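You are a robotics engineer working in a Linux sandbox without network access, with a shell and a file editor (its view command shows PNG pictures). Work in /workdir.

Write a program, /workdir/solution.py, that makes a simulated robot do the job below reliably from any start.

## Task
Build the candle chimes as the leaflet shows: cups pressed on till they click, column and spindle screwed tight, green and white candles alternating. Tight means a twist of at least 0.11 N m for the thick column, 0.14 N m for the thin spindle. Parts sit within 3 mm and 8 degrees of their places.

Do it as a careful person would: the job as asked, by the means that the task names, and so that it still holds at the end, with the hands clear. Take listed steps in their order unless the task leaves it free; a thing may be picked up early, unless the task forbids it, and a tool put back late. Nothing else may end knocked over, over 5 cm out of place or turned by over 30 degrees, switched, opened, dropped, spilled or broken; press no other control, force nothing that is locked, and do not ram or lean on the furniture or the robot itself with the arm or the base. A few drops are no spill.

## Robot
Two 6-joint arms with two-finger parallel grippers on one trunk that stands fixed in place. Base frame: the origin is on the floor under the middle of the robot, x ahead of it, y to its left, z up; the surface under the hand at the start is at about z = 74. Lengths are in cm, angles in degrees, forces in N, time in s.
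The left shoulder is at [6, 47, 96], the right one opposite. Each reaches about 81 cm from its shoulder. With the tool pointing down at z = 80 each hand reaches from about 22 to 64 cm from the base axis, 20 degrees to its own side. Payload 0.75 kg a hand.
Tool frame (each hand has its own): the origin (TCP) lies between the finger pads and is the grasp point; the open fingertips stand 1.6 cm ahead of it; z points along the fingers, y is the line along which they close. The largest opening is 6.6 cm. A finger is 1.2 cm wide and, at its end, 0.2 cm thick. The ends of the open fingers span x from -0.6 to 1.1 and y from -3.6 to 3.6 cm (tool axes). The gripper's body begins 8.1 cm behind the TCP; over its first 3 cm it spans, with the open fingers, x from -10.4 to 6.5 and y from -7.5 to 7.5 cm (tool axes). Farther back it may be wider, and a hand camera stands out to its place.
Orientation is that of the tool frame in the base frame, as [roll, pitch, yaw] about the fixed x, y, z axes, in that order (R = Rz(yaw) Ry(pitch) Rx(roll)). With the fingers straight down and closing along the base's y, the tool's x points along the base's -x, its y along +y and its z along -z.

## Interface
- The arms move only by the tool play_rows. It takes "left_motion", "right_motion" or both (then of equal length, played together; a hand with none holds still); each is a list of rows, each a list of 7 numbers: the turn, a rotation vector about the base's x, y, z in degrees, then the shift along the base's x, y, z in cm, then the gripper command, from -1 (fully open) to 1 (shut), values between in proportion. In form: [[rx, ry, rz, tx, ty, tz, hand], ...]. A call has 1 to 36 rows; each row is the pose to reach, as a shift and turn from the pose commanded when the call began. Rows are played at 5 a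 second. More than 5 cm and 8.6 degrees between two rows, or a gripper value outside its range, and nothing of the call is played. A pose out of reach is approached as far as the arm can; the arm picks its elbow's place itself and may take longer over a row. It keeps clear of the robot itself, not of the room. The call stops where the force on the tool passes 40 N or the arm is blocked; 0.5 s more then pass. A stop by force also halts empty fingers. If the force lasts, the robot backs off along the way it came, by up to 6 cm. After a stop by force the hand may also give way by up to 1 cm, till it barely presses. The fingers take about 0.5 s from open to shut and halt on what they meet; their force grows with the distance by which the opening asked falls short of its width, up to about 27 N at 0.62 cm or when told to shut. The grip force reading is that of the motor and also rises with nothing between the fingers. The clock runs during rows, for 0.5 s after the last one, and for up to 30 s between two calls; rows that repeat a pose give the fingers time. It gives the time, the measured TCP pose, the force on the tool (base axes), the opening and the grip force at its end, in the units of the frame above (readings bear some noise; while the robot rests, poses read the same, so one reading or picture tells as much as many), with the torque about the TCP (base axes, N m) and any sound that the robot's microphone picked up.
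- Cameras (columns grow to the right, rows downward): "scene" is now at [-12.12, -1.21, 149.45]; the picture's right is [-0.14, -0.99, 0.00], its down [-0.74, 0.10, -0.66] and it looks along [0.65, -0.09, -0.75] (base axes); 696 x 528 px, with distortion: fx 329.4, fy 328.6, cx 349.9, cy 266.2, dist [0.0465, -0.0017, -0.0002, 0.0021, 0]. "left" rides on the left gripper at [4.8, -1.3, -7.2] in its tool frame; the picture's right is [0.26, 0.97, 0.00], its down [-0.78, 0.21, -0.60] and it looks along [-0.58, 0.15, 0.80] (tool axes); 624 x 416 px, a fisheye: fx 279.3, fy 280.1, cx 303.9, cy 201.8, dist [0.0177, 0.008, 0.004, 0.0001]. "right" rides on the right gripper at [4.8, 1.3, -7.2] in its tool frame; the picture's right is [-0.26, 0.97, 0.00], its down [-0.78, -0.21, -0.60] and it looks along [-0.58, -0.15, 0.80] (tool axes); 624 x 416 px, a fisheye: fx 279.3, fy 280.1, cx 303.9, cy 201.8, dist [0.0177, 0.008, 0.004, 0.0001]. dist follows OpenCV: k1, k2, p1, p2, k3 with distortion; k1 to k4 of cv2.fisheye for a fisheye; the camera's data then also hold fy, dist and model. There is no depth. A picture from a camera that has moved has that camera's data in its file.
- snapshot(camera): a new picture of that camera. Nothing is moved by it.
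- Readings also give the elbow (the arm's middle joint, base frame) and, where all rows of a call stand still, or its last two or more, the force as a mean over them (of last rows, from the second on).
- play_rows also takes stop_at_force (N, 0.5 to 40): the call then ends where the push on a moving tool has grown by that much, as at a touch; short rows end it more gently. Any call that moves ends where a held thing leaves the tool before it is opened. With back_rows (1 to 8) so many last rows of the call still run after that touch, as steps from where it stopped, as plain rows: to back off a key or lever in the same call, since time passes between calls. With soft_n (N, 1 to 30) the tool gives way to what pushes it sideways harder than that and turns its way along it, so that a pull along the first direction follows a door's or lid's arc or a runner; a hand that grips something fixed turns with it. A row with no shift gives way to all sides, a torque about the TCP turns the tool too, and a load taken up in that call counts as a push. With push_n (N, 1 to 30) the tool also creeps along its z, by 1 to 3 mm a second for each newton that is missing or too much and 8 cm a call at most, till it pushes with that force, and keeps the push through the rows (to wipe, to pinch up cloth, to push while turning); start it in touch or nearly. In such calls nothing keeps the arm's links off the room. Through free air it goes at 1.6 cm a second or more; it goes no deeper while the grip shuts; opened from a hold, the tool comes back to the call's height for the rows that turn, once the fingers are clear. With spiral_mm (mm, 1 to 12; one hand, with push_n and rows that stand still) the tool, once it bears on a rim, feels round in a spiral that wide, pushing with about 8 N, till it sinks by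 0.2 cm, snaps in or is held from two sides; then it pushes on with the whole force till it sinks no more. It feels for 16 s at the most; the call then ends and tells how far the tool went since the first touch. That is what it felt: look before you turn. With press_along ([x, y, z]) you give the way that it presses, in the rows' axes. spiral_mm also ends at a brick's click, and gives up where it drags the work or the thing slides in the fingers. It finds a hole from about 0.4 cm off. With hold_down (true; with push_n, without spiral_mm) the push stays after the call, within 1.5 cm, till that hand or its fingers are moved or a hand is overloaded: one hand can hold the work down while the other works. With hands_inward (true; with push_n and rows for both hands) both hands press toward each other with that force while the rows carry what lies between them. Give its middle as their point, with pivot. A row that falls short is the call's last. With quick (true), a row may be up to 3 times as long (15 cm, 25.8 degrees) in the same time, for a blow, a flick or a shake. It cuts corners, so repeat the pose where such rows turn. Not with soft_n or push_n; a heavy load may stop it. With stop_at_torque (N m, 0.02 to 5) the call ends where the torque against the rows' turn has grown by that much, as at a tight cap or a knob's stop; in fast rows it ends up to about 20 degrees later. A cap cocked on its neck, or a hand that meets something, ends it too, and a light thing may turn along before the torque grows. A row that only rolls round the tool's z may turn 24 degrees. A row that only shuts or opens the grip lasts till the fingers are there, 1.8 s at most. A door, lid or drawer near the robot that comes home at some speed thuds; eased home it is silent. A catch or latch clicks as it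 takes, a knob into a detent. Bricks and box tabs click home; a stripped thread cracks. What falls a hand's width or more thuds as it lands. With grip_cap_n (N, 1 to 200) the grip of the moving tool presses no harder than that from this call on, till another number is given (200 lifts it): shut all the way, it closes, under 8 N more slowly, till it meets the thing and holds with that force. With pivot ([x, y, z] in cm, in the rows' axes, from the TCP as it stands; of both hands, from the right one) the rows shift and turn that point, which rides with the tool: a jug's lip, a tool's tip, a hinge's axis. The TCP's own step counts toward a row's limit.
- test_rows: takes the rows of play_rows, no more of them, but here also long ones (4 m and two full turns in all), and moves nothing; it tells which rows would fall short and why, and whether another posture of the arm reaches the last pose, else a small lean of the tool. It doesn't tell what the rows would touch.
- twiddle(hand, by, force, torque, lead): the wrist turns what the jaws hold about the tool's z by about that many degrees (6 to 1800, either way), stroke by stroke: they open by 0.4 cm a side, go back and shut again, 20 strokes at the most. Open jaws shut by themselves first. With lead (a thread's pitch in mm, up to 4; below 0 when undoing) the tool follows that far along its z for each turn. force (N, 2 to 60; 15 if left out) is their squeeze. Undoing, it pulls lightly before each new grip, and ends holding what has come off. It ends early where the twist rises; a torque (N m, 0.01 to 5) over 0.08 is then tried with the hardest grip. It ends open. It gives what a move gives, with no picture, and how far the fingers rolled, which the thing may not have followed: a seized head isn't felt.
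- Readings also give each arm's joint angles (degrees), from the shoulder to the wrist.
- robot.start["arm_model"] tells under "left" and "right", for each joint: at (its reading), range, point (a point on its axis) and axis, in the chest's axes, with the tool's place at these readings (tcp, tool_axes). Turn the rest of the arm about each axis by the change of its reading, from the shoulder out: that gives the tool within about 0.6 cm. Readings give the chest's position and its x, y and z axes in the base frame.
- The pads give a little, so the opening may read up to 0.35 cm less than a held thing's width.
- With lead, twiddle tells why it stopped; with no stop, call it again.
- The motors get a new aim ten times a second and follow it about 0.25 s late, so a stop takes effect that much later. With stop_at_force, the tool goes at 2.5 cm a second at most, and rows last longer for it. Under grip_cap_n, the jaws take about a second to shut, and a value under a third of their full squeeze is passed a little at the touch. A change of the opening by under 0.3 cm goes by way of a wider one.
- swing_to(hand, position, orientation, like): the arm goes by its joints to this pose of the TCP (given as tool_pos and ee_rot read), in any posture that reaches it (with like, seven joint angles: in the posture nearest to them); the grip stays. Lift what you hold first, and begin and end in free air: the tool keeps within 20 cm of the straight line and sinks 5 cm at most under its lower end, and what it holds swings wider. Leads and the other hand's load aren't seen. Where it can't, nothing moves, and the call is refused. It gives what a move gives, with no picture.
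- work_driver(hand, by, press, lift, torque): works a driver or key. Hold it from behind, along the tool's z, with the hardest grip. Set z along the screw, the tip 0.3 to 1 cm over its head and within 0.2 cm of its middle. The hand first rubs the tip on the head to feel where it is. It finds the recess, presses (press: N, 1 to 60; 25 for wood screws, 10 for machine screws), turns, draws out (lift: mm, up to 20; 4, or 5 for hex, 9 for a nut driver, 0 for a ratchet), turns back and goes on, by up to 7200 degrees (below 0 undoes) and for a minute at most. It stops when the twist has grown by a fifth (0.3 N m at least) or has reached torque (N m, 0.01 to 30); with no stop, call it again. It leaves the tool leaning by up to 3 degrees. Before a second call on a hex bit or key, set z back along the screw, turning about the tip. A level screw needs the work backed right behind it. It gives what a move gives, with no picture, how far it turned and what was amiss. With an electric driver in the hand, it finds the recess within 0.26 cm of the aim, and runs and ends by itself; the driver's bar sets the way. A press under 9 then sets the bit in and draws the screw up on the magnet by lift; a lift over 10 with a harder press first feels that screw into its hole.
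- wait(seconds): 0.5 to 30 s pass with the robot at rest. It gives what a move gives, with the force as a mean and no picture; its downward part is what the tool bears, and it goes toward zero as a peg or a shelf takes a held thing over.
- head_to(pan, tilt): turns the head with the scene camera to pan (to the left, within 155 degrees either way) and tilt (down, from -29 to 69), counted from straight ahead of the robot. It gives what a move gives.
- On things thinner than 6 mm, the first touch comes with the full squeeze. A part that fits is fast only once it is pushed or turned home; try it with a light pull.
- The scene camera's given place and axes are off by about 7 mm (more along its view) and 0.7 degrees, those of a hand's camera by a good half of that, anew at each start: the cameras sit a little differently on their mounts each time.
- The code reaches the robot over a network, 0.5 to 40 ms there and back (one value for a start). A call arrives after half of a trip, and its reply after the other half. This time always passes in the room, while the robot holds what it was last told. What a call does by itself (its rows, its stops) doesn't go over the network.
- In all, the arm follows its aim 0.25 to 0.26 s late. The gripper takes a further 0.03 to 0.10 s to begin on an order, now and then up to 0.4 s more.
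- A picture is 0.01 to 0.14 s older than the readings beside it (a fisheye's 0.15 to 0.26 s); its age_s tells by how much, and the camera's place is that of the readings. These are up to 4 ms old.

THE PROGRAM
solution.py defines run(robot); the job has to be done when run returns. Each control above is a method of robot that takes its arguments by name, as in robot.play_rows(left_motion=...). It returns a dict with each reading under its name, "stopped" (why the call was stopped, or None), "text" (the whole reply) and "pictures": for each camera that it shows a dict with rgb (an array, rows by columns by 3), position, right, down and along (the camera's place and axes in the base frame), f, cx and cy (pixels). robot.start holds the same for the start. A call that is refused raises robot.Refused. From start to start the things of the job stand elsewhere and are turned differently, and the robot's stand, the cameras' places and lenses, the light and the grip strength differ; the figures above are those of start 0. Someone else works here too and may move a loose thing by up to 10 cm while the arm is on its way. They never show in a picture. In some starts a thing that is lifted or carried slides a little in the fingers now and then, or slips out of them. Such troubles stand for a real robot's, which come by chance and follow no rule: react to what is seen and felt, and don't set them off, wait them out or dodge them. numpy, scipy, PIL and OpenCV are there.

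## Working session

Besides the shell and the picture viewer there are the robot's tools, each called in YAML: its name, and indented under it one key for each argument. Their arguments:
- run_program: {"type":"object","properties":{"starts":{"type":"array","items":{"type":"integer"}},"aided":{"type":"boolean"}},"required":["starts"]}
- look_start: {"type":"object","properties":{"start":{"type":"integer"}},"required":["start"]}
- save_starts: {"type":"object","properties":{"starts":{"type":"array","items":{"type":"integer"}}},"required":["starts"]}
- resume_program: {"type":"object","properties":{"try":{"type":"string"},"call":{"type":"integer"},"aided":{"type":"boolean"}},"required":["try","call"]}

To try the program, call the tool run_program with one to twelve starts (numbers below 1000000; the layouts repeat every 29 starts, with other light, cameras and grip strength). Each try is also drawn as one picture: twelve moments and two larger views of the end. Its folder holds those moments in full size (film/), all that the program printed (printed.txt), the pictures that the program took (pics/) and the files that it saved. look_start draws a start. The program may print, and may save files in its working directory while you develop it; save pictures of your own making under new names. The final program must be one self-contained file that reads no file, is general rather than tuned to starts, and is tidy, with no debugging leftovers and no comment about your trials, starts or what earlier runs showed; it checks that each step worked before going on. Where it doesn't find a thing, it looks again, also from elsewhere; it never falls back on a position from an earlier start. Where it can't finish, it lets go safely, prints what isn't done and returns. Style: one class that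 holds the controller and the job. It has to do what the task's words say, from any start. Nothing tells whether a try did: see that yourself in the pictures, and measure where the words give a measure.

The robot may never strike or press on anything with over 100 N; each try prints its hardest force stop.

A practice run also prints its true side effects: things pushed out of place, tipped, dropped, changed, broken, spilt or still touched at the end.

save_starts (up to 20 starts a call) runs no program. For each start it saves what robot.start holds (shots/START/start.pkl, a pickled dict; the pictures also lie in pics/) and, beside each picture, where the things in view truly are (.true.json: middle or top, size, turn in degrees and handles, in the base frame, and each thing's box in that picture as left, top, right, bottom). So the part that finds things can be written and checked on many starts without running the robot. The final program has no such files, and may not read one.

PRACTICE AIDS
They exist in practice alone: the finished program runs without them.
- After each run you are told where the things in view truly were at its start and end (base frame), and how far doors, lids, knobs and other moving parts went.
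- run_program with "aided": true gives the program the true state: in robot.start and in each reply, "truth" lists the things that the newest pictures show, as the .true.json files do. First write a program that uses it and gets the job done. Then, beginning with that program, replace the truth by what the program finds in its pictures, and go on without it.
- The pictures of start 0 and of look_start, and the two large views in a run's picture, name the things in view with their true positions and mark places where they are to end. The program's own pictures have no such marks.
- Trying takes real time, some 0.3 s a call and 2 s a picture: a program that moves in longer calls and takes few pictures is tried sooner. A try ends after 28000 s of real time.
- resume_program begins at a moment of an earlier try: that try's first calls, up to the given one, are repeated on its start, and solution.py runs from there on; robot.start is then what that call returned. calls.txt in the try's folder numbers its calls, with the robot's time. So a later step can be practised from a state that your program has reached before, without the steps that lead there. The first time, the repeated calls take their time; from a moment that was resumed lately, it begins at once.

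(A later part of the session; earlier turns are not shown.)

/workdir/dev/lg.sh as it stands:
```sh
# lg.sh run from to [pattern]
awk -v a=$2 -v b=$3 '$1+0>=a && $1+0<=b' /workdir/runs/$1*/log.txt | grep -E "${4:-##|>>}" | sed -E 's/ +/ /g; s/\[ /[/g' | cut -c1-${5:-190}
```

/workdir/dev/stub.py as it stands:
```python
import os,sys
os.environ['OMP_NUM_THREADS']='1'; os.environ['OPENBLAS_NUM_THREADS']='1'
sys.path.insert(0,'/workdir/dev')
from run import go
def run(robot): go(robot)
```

run_program:
  starts: [110,111]

```text
start 110: the program ran to its end; ended at 468 s after 169 calls; force stops 0; side effects: none; picture: runs/049_start110/film.png
truly, at the start (base frame, cm): chimes foot middle [25.4, 19.8, 75.1], turned -27.0 degrees; green chime candle middle [50.0, 38.1, 77.6], turned -81.0 degrees; white chime candle middle [50.8, 33.2, 77.6], turned -81.0 degrees; green chime candle middle [51.6, 28.3, 77.6], turned -81.0 degrees; white chime candle middle [52.4, 23.3, 77.6], turned -81.0 degrees; bell bar middle [27.8, -7.7, 74.9], turned 5.0 degrees; bell middle [22.3, -34.5, 75.3], turned 53.0 degrees; bell middle [31.6, -29.0, 75.3], turned 30.0 degrees; fan wheel middle [49.8, -33.9, 75.7], turned -163.0 degrees; clover striker middle [49.0, -5.2, 79.0], turned -72.0 degrees; clover striker middle [50.7, -11.0, 79.0], turned -72.0 degrees; candle cup middle [27.1, 3.0, 75.4], turned 169.0 degrees; candle cup middle [44.0, 36.6, 75.4], turned 149.0 degrees; candle cup middle [24.8, 41.9, 75.4], turned -96.0 degrees; candle cup middle [42.9, 21.3, 75.4], turned -47.0 degrees; thick column middle [21.9, 35.0, 77.8], turned 45.0 degrees
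truly, at the end (base frame, cm): chimes foot middle [25.4, 19.8, 75.1], turned -27.0 degrees; green chime candle middle [50.0, 38.1, 77.6], turned -81.0 degrees; white chime candle middle [50.8, 33.2, 77.6], turned -81.0 degrees; green chime candle middle [51.6, 28.3, 77.6], turned -81.0 degrees; white chime candle middle [52.4, 23.3, 77.6], turned -81.0 degrees; bell bar middle [27.8, -7.7, 74.9], turned 5.0 degrees; bell middle [22.3, -34.5, 75.3], turned 53.0 degrees; bell middle [31.6, -29.0, 75.3], turned 30.0 degrees; fan wheel middle [49.8, -33.9, 75.7], turned -163.0 degrees; clover striker middle [49.0, -5.2, 79.0], turned -72.0 degrees; clover striker middle [50.7, -11.0, 79.0], turned -72.0 degrees; candle cup middle [27.1, 3.0, 75.4], turned 169.0 degrees; candle cup middle [44.0, 36.6, 75.4], turned 149.0 degrees; candle cup middle [24.8, 41.9, 75.4], turned -96.0 degrees; candle cup middle [42.9, 21.3, 75.4], turned -47.0 degrees; thick column middle [21.9, 35.0, 77.8], turned 45.0 degrees
Cannot go on: bell 1 is nowhere to be seen.
Not done: cup 1, cup 2, cup 3, cup 4, column 1, bar 1, spindle 1, bell 1, bell 2, candle 1, candle 2, candle 3, candle 4, wheel 1, striker 1, striker 2.

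start 111: the program ran to its end; ended at 933 s after 544 calls; force stops 0; side effects: none; picture: runs/049_start111/film.png
truly, at the start (base frame, cm): chimes foot middle [52.1, 3.0, 75.1], turned 167.0 degrees; green chime candle middle [55.2, 30.9, 77.6], turned -91.0 degrees; white chime candle middle [55.1, 25.9, 77.6], turned -91.0 degrees; green chime candle middle [55.1, 20.9, 77.6], turned -91.0 degrees; white chime candle middle [55.0, 15.9, 77.6], turned -91.0 degrees; bell bar middle [62.8, -34.6, 74.9], turned -47.0 degrees; bell middle [35.3, -15.6, 75.3], turned 164.0 degrees; bell middle [36.7, -7.3, 75.3], turned 63.0 degrees; fan wheel middle [47.9, -43.9, 75.7], turned -64.0 degrees; clover striker middle [51.7, -20.1, 79.0], turned -54.0 degrees; clover striker middle [55.3, -25.0, 79.0], turned -54.0 degrees; candle cup middle [44.8, 17.2, 75.4], turned -120.0 degrees; candle cup middle [38.3, 28.9, 75.4], turned -69.0 degrees; candle cup middle [35.1, 22.8, 75.4], turned -84.0 degrees; candle cup middle [34.6, 7.6, 75.4], turned 36.0 degrees; thick column middle [58.1, 38.0, 77.8], turned 71.0 degrees
truly, at the end (base frame, cm): chimes foot middle [31.8, 6.4, 75.1], turned 167.0 degrees; white chime candle middle [27.3, 3.6, 79.2], turned -14.0 degrees; green chime candle middle [29.0, 10.7, 79.2], turned -43.0 degrees; white chime candle middle [36.2, 9.2, 79.2], turned 63.0 degrees; bell bar middle [31.8, 6.5, 82.5], turned 80.0 degrees; bell middle [31.0, 2.1, 83.6], turned -175.0 degrees; bell middle [32.5, 10.8, 83.6], turned 83.0 degrees; fan wheel middle [31.8, 6.4, 90.3], turned -11.0 degrees; clover striker middle [38.6, 5.1, 87.8], turned 80.0 degrees; clover striker middle [25.0, 7.6, 87.8], turned 79.0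 degrees; candle cup middle [36.2, 9.2, 76.2], turned -140.0 degrees; candle cup middle [34.6, 1.9, 76.2], turned -36.0 degrees; candle cup middle [29.0, 10.8, 76.2], turned -97.0 degrees; candle cup middle [27.3, 3.6, 76.2], turned 24.0 degrees; thick column middle [31.8, 6.4, 79.2], turned 77.0 degrees; thin spindle middle [31.8, 6.4, 86.5], turned -139.0 degrees
The chimes are built.
```

```bash
cd /workdir; sed 's/go(robot)$/go(robot,stop=1,limit=260)/' dev/stub.py > solution.py; tail -1 solution.py
```

```text
def run(robot): go(robot,stop=1,limit=260)
```

run_program:
  starts: [110]
  aided: true

```text
start 110: the program ran to its end; ended at 264 s after 94 calls; force stops 0; side effects: none; picture: runs/050_start110/film.png
truly, at the start (base frame, cm): chimes foot middle [25.4, 19.8, 75.1], turned -27.0 degrees; green chime candle middle [50.0, 38.1, 77.6], turned -81.0 degrees; white chime candle middle [50.8, 33.2, 77.6], turned -81.0 degrees; green chime candle middle [51.6, 28.3, 77.6], turned -81.0 degrees; white chime candle middle [52.4, 23.3, 77.6], turned -81.0 degrees; bell bar middle [27.8, -7.7, 74.9], turned 5.0 degrees; bell middle [22.3, -34.5, 75.3], turned 53.0 degrees; bell middle [31.6, -29.0, 75.3], turned 30.0 degrees; fan wheel middle [49.8, -33.9, 75.7], turned -163.0 degrees; clover striker middle [49.0, -5.2, 79.0], turned -72.0 degrees; clover striker middle [50.7, -11.0, 79.0], turned -72.0 degrees; candle cup middle [27.1, 3.0, 75.4], turned 169.0 degrees; candle cup middle [44.0, 36.6, 75.4], turned 149.0 degrees; candle cup middle [24.8, 41.9, 75.4], turned -96.0 degrees; candle cup middle [42.9, 21.3, 75.4], turned -47.0 degrees; thick column middle [21.9, 35.0, 77.8], turned 45.0 degrees
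truly, at the end (base frame, cm): chimes foot middle [25.4, 19.8, 75.1], turned -27.0 degrees; green chime candle middle [50.0, 38.1, 77.6], turned -81.0 degrees; white chime candle middle [50.8, 33.2, 77.6], turned -81.0 degrees; green chime candle middle [51.6, 28.3, 77.6], turned -81.0 degrees; white chime candle middle [52.4, 23.3, 77.6], turned -81.0 degrees; bell bar middle [27.8, -7.7, 74.9], turned 5.0 degrees; bell middle [22.3, -34.5, 75.3], turned 53.0 degrees; bell middle [31.6, -29.0, 75.3], turned 30.0 degrees; fan wheel middle [49.8, -33.9, 75.7], turned -163.0 degrees; clover striker middle [49.0, -5.2, 79.0], turned -72.0 degrees; clover striker middle [50.7, -11.0, 79.0], turned -72.0 degrees; candle cup middle [27.1, 3.0, 75.4], turned 169.0 degrees; candle cup middle [44.0, 36.6, 75.4], turned 149.0 degrees; candle cup middle [24.8, 41.9, 75.4], turned -96.0 degrees; candle cup middle [42.9, 21.3, 75.4], turned -47.0 degrees; thick column middle [21.9, 35.0, 77.8], turned 45.0 degrees
LIMIT
 [] cpu 40
```

```bash
cd /workdir; sh dev/lg.sh 050_start110 0 200 '##|bell' 260 | head -40
```

```text
6 ## sight 6s foot[28. 19.]0 cup[45. 20.]0 cup[27. 41.]0 cup[46. 36.]0 cup[29. 2.]0 column[24. 34.]0 bar[30. -9.]0 spindle[26. -23.]0 bell[59. 26.]0 bell[33. -31.]0 candle[54. 27.]0 candle[55. 22.]0 candle[53. 37.]0 candle[53. 32.]0 wheel[52. -36.]0 striker[53
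25 fit BAD sc 0.32 sur 9.5 vis 0.79 d 26 [-0. -0.02 -0.1 -1.26 -1.27 0.08] bell 1 est [56.84 26.97 75.34] yaw 0.0 lean 0.0 | true [31.6, -29.0, 75.3] 30.0 0
27 fit BAD sc 0.33 sur 9.8 vis 1.00 d 25 [-0.02 -0.04 -0.13 1.73 -0.43 0.04] bell 1 est [56.83 26.98 75.34] yaw 0.0 lean 0.0 | true [31.6, -29.0, 75.3] 30.0 0
29 fit BAD sc 0.19 sur 9.3 vis 0.90 d 23 [0. -0.01 0.13 -1.69 0.55 0.1 ] bell 1 est [56.82 26.99 75.34] yaw 0.0 lean 0.0 | true [31.6, -29.0, 75.3] 30.0 0
29 ## lose bell 1 est [56.82 26.99 75.34] yaw 0.0 lean 0.0 | true [31.6, -29.0, 75.3] 30.0 0 t=78
32 ## sight 0s bell[58. 27.]0 t=88
34 fit BAD sc 0.25 sur 5.4 vis 1.00 d 24 [-0.02 -0.05 -0.15 1.12 -0.71 0. ] bell 1 est [57.75 27.25 75.34] yaw 0.0 lean 0.0 | true [31.6, -29.0, 75.3] 30.0 0
36 fit BAD sc 0.28 sur 2.9 vis 1.00 d 24 [-0. -0.03 -0.06 0.95 -0.17 0.03] bell 1 est [57.74 27.26 75.34] yaw 0.0 lean 0.0 | true [31.6, -29.0, 75.3] 30.0 0
36 ## lose bell 1 est [57.74 27.26 75.34] yaw 0.0 lean 0.0 | true [31.6, -29.0, 75.3] 30.0 0 t=98
39 ## sight 0s t=106
39 ## sight 0s t=106
42 ## sight 0s t=115
42 ## sight 0s t=115
44 ## sight 0s t=120
44 ## sight 0s t=120
48 fit ok sc 0.60 sur 0.2 vis 1.00 d 31 [-0.02 -0.02 0.02 0.19 0.19 0.06] bell 2 est [31.51 -29.14 75.34] yaw 0.0 lean 0.0 | true [31.6, -29.0, 75.3] 30.0 0
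48 ## sight 0s t=133
48 ## sight 0s t=133
50 fit ok sc 0.55 sur 0.3 vis 0.22 d 22 [-0.01 -0.01 0.01 0.04 -0.1 -0.03] bell 2 est [31.53 -29.22 75.34] yaw 0.0 lean 0.0 | true [31.6, -29.0, 75.3] 30.0 0
50 ## sight 0s t=138
52 fit ok sc 0.59 sur 1.5 vis 0.18 d 31 [-0.14 -0.02 -0.09 0.16 -0.09 -0.12] bell 2 est [31.59 -29.24 75.34] yaw 0.0 lean 0.0 | true [31.6, -29.0, 75.3] 30.0 0
55 ## sight 1s bell[67. -11.]0 t=153
57 fit BAD sc 0.23 sur 2.4 vis 1.00 d 33 [0.01 -0.03 0.01 0.12 0.78 0.01] bell 1 est [67.19 -11.2 75.34] yaw 0.0 lean 0.0 | true [31.6, -29.0, 75.3] 30.0 0
59 fit BAD sc 0.25 sur 5.3 vis 1.00 d 34 [0.01 -0.02 0.02 0.57 1.04 -0.03] bell 1 est [67.21 -11.21 75.34] yaw 0.0 lean 0.0 | true [31.6, -29.0, 75.3] 30.0 0
59 ## lose bell 1 est [67.21 -11.21 75.34] yaw 0.0 lean 0.0 | true [31.6, -29.0, 75.3] 30.0 0 t=165
62 ## sight 1s bell[50. 42.]0 t=177
64 fit BAD sc 0.08 sur 4.8 vis 1.00 d 24 [0. -0.01 -0. 0.19 -1.09 0.03] bell 1 est [50.07 42.09 75.34] yaw 0.0 lean 0.0 | true [31.6, -29.0, 75.3] 30.0 0
66 fit BAD sc 0.11 sur 3.0 vis 1.00 d 24 [-0. -0.01 -0. 0.14 -0.86 0.02] bell 1 est [50.06 42.09 75.34] yaw 0.0 lean 0.0 | true [31.6, -29.0, 75.3] 30.0 0
66 ## lose bell 1 est [50.06 42.09 75.34] yaw 0.0 lean 0.0 | true [31.6, -29.0, 75.3] 30.0 0 t=186
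68 ## sight 0s bell[58. 29.]0 t=188
70 fit BAD sc 0.29 sur 11.0 vis 1.00 d 24 [-0.03 -0.03 -0.01 0.65 -1.54 -0.04] bell 1 est [58.06 29.47 75.34] yaw 0.0 lean 0.0 | true [31.6, -29.0, 75.3] 30.0 0
72 fit BAD sc 0.18 sur 5.0 vis 1.00 d 24 [-0. -0.01 -0. 0.54 -0.98 -0. ] bell 1 est [58.05 29.47 75.34] yaw 0.0 lean 0.0 | true [31.6, -29.0, 75.3] 30.0 0
72 ## lose bell 1 est [58.05 29.47 75.34] yaw 0.0 lean 0.0 | true [31.6, -29.0, 75.3] 30.0 0 t=195
75 fit ok sc 0.71 sur 0.2 vis 1.00 d 26 [0. -0.03 -0. 0.02 0.06 0.03] bell 2 est [31.63 -29.18 75.34] yaw 0.0 lean 0.0 | true [31.6, -29.0, 75.3] 30.0 0
75 ## sight 1s bell[48. -41.]0 t=207
77 fit BAD sc 0.14 sur 6.0 vis 1.00 d 24 [-0.01 0.01 0. 0.3 1.18 0.05] bell 1 est [48.28 -41.08 75.34] yaw 0.0 lean 0.0 | true [31.6, -29.0, 75.3] 30.0 0
79 fit BAD sc 0.09 sur 1.3 vis 1.00 d 24 [0.01 0. -0. -0.55 -0.17 0. ] bell 1 est [48.27 -41.06 75.34] yaw 0.0 lean 0.0 | true [31.6, -29.0, 75.3] 30.0 0
79 ## lose bell 1 est [48.27 -41.06 75.34] yaw 0.0 lean 0.0 | true [31.6, -29.0, 75.3] 30.0 0 t=215
81 ## sight 1s t=218
81 ## sight 1s t=218
```

```bash
cd /workdir; ls; ls dev src; wc -l src/*; ls runs | tail -5
```

```text
dev
m.png
m1.png
pics
runs
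shots
solution.py
src
start0
dev:
D.pkl
W.pkl
__pycache__
at.py
ba.py
bar.py
bellfit.py
bellset.py
build.sh
cache
cam.py
cl.py
drop.py
drop2.py
ed.py
exp.py
fp.py
fs.py
harness.py
jd.py
lay.py
lg.sh
lib.py
main.py
mock.py
mon.sh
mont.py
off.py
par.json
plot.py
rp.py
rt.py
run.py
sc.py
sel.py
sh.py
shapes.py
slides.py
src_032
src_037
src_041
src_047
src_old
ss.py
stub.py
sym.py
symf.sh
t1.py
t10.py
t11.py
t12.py
t13.py
t14.py
t15.py
t16.py
t17.py
t18.py
t19.py
t2.py
t20.py
t21.py
t22.py
t23.py
t24.py
t25.py
t26.py
t27.py
t3.py
t4.py
t5.py
t6.py
t7.py
t8.py
t9.py
tb.py
track.py
zb.py

src:
a_head.py
b_filter.py
c_motion.py
d_plan.py
e_find.py
f_job.py
   679 src/a_head.py
   277 src/b_filter.py
   178 src/c_motion.py
   198 src/d_plan.py
   288 src/e_find.py
   563 src/f_job.py
  2183 total
048_start69
048_start76
049_start110
049_start111
050_start110
```

```bash
cd /workdir; cat src/e_find.py
```

```text
    # ---- Finding things ----

    def lose(self, thing):
        self.attach(thing, None, self.where(thing), np.zeros(6))
        thing.found, thing.sure, thing.tight, thing.seat = False, False, False, None

    def attitudes(self, thing, step):
        """The yaws and rolls that a loose thing may have; once the work is under way it may lie."""
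        may_lie = self.surveyed and thing.entry and thing.parent is None
        return [(yaw, roll) for roll in (stable_rolls(thing.shape) if may_lie else [0])
                for yaw in range(0, 360 if roll % 180 else max(thing.period, 1), step)]

    def sight(self, view):
        """Looks for the missing things in those parts of a picture that nothing known explains."""
        def cover(solid, place):
            return 1 - cv2.dilate(silhouette(view, solid, place), np.ones((3, 3)))

        def strayed(place, sort):
            return self.surveyed * min(0.3, np.linalg.norm((place - wanted[sort].local)[:2, 3]) / 100)

        def is_bell(place):
            spread = np.diag([0.5, 0.5, 0.1, 0.7, 0.7, 0.15]) ** 2
            fit = fit_shape(view, SHAPES["bell"], place, spread, self.screens(view))
            return fit and fit.score > 0.27 and fit.edges.share > 0.4 and is_steel(view, fit)

        sorts = {(thing.kind, thing.material): thing for thing in self.kit
                 if not thing.found and (self.surveyed or thing.kind not in ("candle", "striker"))}
        if not sorts:
            return
        seen = ((MAP_POINTS[..., :2] > self.table[0] - [10 * (self.table[0, 0] < 25), 0])
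                & (MAP_POINTS[..., :2] < self.table[1])).all(2)
        fixtures = [(solid, np.eye(4)) for solid in (SHAPES["plate"], *self.leaflets)]
        for solid, place in self.screens(view) + fixtures:
            seen = seen * cover(solid, place)
        maps = table_maps(view, seen)
        seen = maps["seen"]
        if not view.arm and not self.leaflets:
            self.leaflets = maps["leaflets"]
        hits = [(0, place, sort) for sort, thing in sorts.items() for place in sightings(
            view, thing.shape, maps[thing.material], seen, self.attitudes(thing, 12))]
        # Any shadow looks like steel on the map, so a hand's camera has to make out a bell's outline too.
        hits = [hit for hit in hits if hit[2][0] != "bell" or not view.arm or is_bell(hit[1])]
        while True:
            wanted = {(thing.kind, thing.material): thing for thing in self.kit if not thing.found}
            hits = [(*overlap(view, SHAPES[sort[0]], place, maps[sort[1]], seen, 3), sort)
                    for _, place, sort in hits if sort in wanted]
            hits = [(match, place, sort) for match, place, sort in hits if match > 0.5 and not any(
                kind == sort[0] and np.linalg.norm(carry(place, SHAPES[kind].middle) - spot) < 2
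                for kind, spot in self.mirages)]
            if not hits:
                return
            match, place, sort = max(hits, key=lambda hit: (hit[0] > 0.6, hit[0] - strayed(*hit[1:])))
            if match < 0.6:
                return
            self.note(view, wanted[sort], place)
            seen = seen * cover(SHAPES[sort[0]], place)
            if wanted[sort].holds and not self.surveyed:
                self.stock(view, wanted[sort], maps["green"])
                for thing in self.things:
                    seen = seen * cover(thing.shape, self.where(thing))

    def is_over_foot(self, point):
        return np.linalg.norm(point[:2] - self.middle(self.foot)[:2]) < FOOT_RADIUS

    def lies_on_foot(self, thing):
        return thing is not self.foot and not thing.parent and self.is_over_foot(self.middle(thing))

    def rummage(self, view, thing):
        """Looks for a lost part on the foot, where only edges that nothing else explains give it away."""
        others, unexplained = self.screens(view), np.ones(view.rgb.shape, np.float32)
        for item in self.things:
            edges = outline(view, item.shape, self.where(item), self.screens(view, item))
            for pixel, normal in zip(edges.pixels, edges.normals) if edges else ():
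                ends = np.int32(pixel + np.outer([-4, 4], normal[::-1] * [1, -1]) + 0.5)
                cv2.polylines(unexplained, [ends], False, 0, 3)
        view = SimpleNamespace(**{**vars(view), "slopes": {}, "mask": unexplained})
        spread = np.diag([5, 5, 7, 0.6, 0.6, 0.1]) ** 2
        spots = filter(self.is_over_foot, MAP_POINTS[::10, ::10].reshape(-1, 3))
        places = [raised(resting(thing.shape, spot, *attitude), FOOT_TOP)
                  for spot, attitude in itertools.product(spots, self.attitudes(thing, 24))]
        fits = [fit_shape(view, thing.shape, place, spread, others, 1) for place in places]
        merit, place = max((((fit.score - 0.15) * fit.edges.share ** 0.5, fit.pose) for fit in fits if fit),
                           key=lambda pair: pair[0], default=(0, None))
        if merit > 0.18:
            self.note(view, thing, place)

    def note(self, view, thing, place):
        """Enters a newly sighted thing, whose place is as uncertain as the camera's."""
        def seen_at(errors):
            camera = self.camera_pose(view, errors)
            ray = camera[:3, :3] @ carry(inverse(view.pose), middle)
            return pose(camera[:3, 3] + ray * (middle[2] - camera[2, 3]) / ray[2])

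        if self.riders(thing):
            change = turn_of(thing.local @ inverse(place))[2]
            place = place @ spin(EZ, thing.period * round(change / thing.period) if thing.period else change)
        middle, propped = carry(place, thing.shape.middle), thing.kind == "bar" or lean(place) > 1
        doubt = [8, 8, 6, 0.5, 0.5, 0.5] if propped else [0, 0, 6 * (thing.period > 0), 0.5, 0.5, 0.01]
        self.attach(thing, None, raised(place, 0.5 * (thing.kind == "bar")), doubt)
        self.tie(thing, self.sensitivity(seen_at, view.slots, middle))
        thing.found, thing.sighted = True, middle

    def stock(self, view, holder, green):
        """Expects a part in each socket of a holder, the green ones where the picture is greenest."""
        kind, offsets = holder.holds
        places = [self.where(holder) @ pose((x, 0, 0.5)) for x in offsets]
        places.sort(key=lambda place: -(green * silhouette(view, SHAPES[kind], place)).sum())
        parts = sorted((thing for thing in self.kit if thing.kind == kind), key=lambda thing: thing.material)
        for thing, place in zip(parts, places):
            self.attach(thing, holder, place, [1, 1, 6 * (thing.period > 0), 0.1, 0.1, 0.04])
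            thing.found, thing.sighted = True, self.middle(thing)

    def examine(self, view, thing):
        """Tries all attitudes that a thing may have and keeps the one that explains most edges."""
        def merit(fit, place):
            extent = (fit.weight / max(other.weight for other, _ in fits)) ** (1 if thing.parent else 0.5)
            turn = np.linalg.norm(turn_of(place @ inverse(now))) / fit.edges.share
            return ((fit.score - 0.3) * extent - 0.003 * fit.surprise - 0.03 * (lean(place) > 30)
                    - turn / (2500 if thing.sure or thing.parent else 9000))

        now = self.where(thing)
        if thing.parent in self.arms:
            pinch = self.where(thing.parent) @ pose(PINCH)
            axes = [EY, thing.local[:3, 2]] if thing.kind == "bar" else [EY]
            places = [pinch @ spin(axis, turn) @ inverse(pinch) @ now
                      for axis in axes for turn in range(-80, 81, 16)]
        elif thing.parent or self.riders(thing):
            places = [now @ spin(EZ, turn - thing.period / 2) for turn in range(0, thing.period, 9)]
        else:
            height = max(FOOT_TOP * self.lies_on_foot(thing),
                         (lowest_point(thing.shape, now) - TABLE) * (thing.kind == "bar"))
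            places = [raised(resting(thing.shape, self.middle(thing), *attitude), height)
                      for attitude in self.attitudes(thing, 10)]
        if len(places) < 2:
            return
        solid, others = self.with_riders(view, thing)
        fits = [(self.match(view, thing, solid, place, others, 1), place) for place in [now, *places]]
        fits = [(fit, place) for fit, place in fits if fit and fit.good]
        best = max(fits, key=lambda pair: merit(*pair), default=None)
        if best and merit(*best) > 0:
            thing.local = inverse(self.where(thing.parent)) @ best[1]

    def observe(self, arm, reach=24, target=None):
        """Looks with a hand's camera and brings what is near up to date; names what it has seen."""
        def distance(thing):
            return np.linalg.norm(self.middle(thing) - view.pose[:3, 3])

        def rank(thing):
            doubt = 1 + 2 * (thing is not self.foot) + 2 * (thing.turned or not thing.sure)
            return doubt * distance(thing) / thing.shape.radius

        view = self.look(arm)
        view.seen = [thing for thing in sorted(self.things, key=rank)
                     if distance(thing) < reach + thing.shape.radius and self.check(
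                         view, thing, thing is target or distance(thing) < 26 + 2 * thing.shape.radius)]
        if not self.surveyed:
            self.sight(view)
        return view

    def check(self, view, thing, close):
        """Tells whether a view shows a thing where it should be; a plain view settles any doubt."""
        solid, others = self.with_riders(view, thing)
        edges = outline(view, solid, self.where(thing), others)
        enough = 0.25 if thing.seat else 0.6
        plain = close and edges is not None and edges.share > enough
        if not edges or not (thing.sure or plain or thing is self.foot):
            return False
        if thing.turned or not thing.sure:
            self.examine(view, thing)
        fit = self.track(view, thing)
        if not fit or not fit.good:
            if plain and thing.seat and thing.parent.period:
                self.loosen(thing.parent, [0, 0, 1.5, 0, 0, 0])
            elif plain and not thing.seat and thing.parent not in self.arms:
                self.unsettle(thing, 0.4 * thing.sure)
                thing.sure = False
            return False
        plain = plain and fit.edges.share > enough / 2 and lowest_point(thing.shape, fit.pose) > TABLE - 0.8
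        if plain and thing.kind == "candle":
            plain = fit.score > 0.44
            if plain and not thing.seat:
                thing.material = wax_colour(view, fit) or thing.material
        elif plain and thing.kind == "bell" and not thing.parent:
            others = self.cloud(*[item for item in self.things if item is not thing]) - self.middle(thing)
            plain = is_steel(view, fit) and np.linalg.norm(others, axis=1).min(initial=9) > 1.2
        thing.sure = thing.sure or plain
        if plain and not thing.parent:
            self.ground(thing)
        thing.turned = thing.turned and fit.edges.share < 0.25
        return True

    def viewpoint(self, arm, point, turns, heights=(88, 93, 99)):
        """What it costs an arm to see a point well with its camera, and the pose for that."""
        offset, points, options = point - arm.shoulder[:3, 3], self.obstacles(), []
        for back, height, turn in itertools.product((6, 12, 20, 30), heights, turns):
            yaw = heading(offset) + turn
            tool = downward((*(point - back * spin(EZ, yaw)[:3, 0])[:2], height), yaw, 15 * (back > 10))
            if self.clearance(arm, tool, FULL_OPENING, points) > 2.5 and tool[0, 3] < 56 and tool[1, 3] > -54:
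                distance = np.linalg.norm(carry(tool, arm.mount[:3, 3]) - point)
                cost = self.strain(arm, tool) + distance / 8 + (distance > 28) + abs(turn) / 200
                options.append((cost + 0.3 * (arm.parked > 0), arm, tool))
        return min(options, key=lambda option: option[0], default=(np.inf, arm, None))

    def visit(self, point, turns=(0, -60, 60, -120, 120), target=None):
        """Looks at a point with the free hand that gets the best view of it."""
        heights = (84, 88, 93, 99) if target and self.surveyed else (88, 93, 99)
        cost, arm, tool = min((self.viewpoint(arm, point, turns, heights)
                               for arm in self.arms if not self.load(arm)), key=lambda way: way[0])
        if cost == np.inf:
            return None
        arm.opening = FULL_OPENING
        self.travel(arm, tool)
        return self.observe(arm, 38, target)

    def search_views(self, thing):
        """Views in which to look for a thing: where it was, from the head, then all over the table."""
        self.mirages = []
        if self.surveyed:
            yield self.visit(self.middle(thing))
        for arm in self.arms:
            self.park(arm, 49)
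        yield self.look()
        for turn in (0, -70, 70) if self.surveyed and thing.entry else ():
            if view := self.visit(self.middle(self.foot), (turn,), self.foot):
                self.rummage(view, thing)
                yield view
        for x, turns in ((24, (-120, 120)), (44, (-60, 60)), (62, (0,))):
            for y in (0, 20, 40, -20, -40, -58):
                yield self.visit(np.array([x, y, TABLE]), turns)

    def suppose(self, thing):
        """A part that was lost over a free seat or socket is first looked for in there."""
        for seat in self.seats + self.sockets(thing):
            local = self.offset(thing, seat)
            if self.suits(thing, seat) and np.linalg.norm(local[:2, 3]) < 1.5 and not self.occupant(seat):
                self.attach(thing, seat.parent, self.where(seat) @ spin(EZ, heading(local[:2, 0])),
                            [2, 2, 8 * (thing.period > 0), 0.1, 0.1, 0.3])
                thing.found, thing.sighted = True, np.zeros(3)
                thing.seat = seat if seat.final and thing.kind != "cup" else None

    def find(self, thing):
        """Looks for a thing, from more and more places, until a hand has seen it closely."""
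        views = filter(None, itertools.chain(self.search_views(thing), self.search_views(thing)))
        last_place = self.where(thing)
        if self.surveyed and not thing.found:
            self.suppose(thing)
        while not thing.sure:
            if thing.found:
                for turns in ((0, -60, 60, -120, 120), (-35, 35, -95, 95)):
                    if not thing.sure:
                        self.visit(self.middle(thing), turns, thing)
                if not thing.sure:
                    self.mirages.append((thing.kind, thing.sighted))
                    self.lose(thing)
                    thing.local = last_place
            else:
                view = next(views, None)
                if view is None:
                    raise LookupError(f"{thing.name} is nowhere to be seen")
                self.sight(view)

    def find_all(self):
        """Makes sure of everything, beginning near the hand that is out."""
        while doubtful := [thing for thing in self.kit if not thing.sure and thing.kind != "rest"]:
            hand = self.where(min(self.arms, key=lambda arm: arm.parked))[:3, 3]
            self.find(min(doubtful, key=lambda thing: (
                (thing not in self.things) * (1 + thing.found), np.linalg.norm(self.middle(thing) - hand))))

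    def survey(self):
        """Finds everything on the table and calibrates the arms on it."""
        for arm in self.arms:
            self.park(arm, 49)
        view = self.look()
        self.table = table_top(table_maps(view, 1)["bare"])
        self.sight(view)
        if not self.foot.found:
            self.find(self.foot)
        for arm in sorted(self.arms, key=lambda arm: arm.side * self.middle(self.foot)[1]):
            for turns in ((0,), (30, 60), (-30, -60)):
                cost, _, tool = self.viewpoint(arm, self.middle(self.foot), turns)
                if cost < np.inf:
                    self.travel(arm, tool)
                    view = self.observe(arm, 40)
            self.track_fingers(view)
        self.find_all()
        self.surveyed = True
        return True
```

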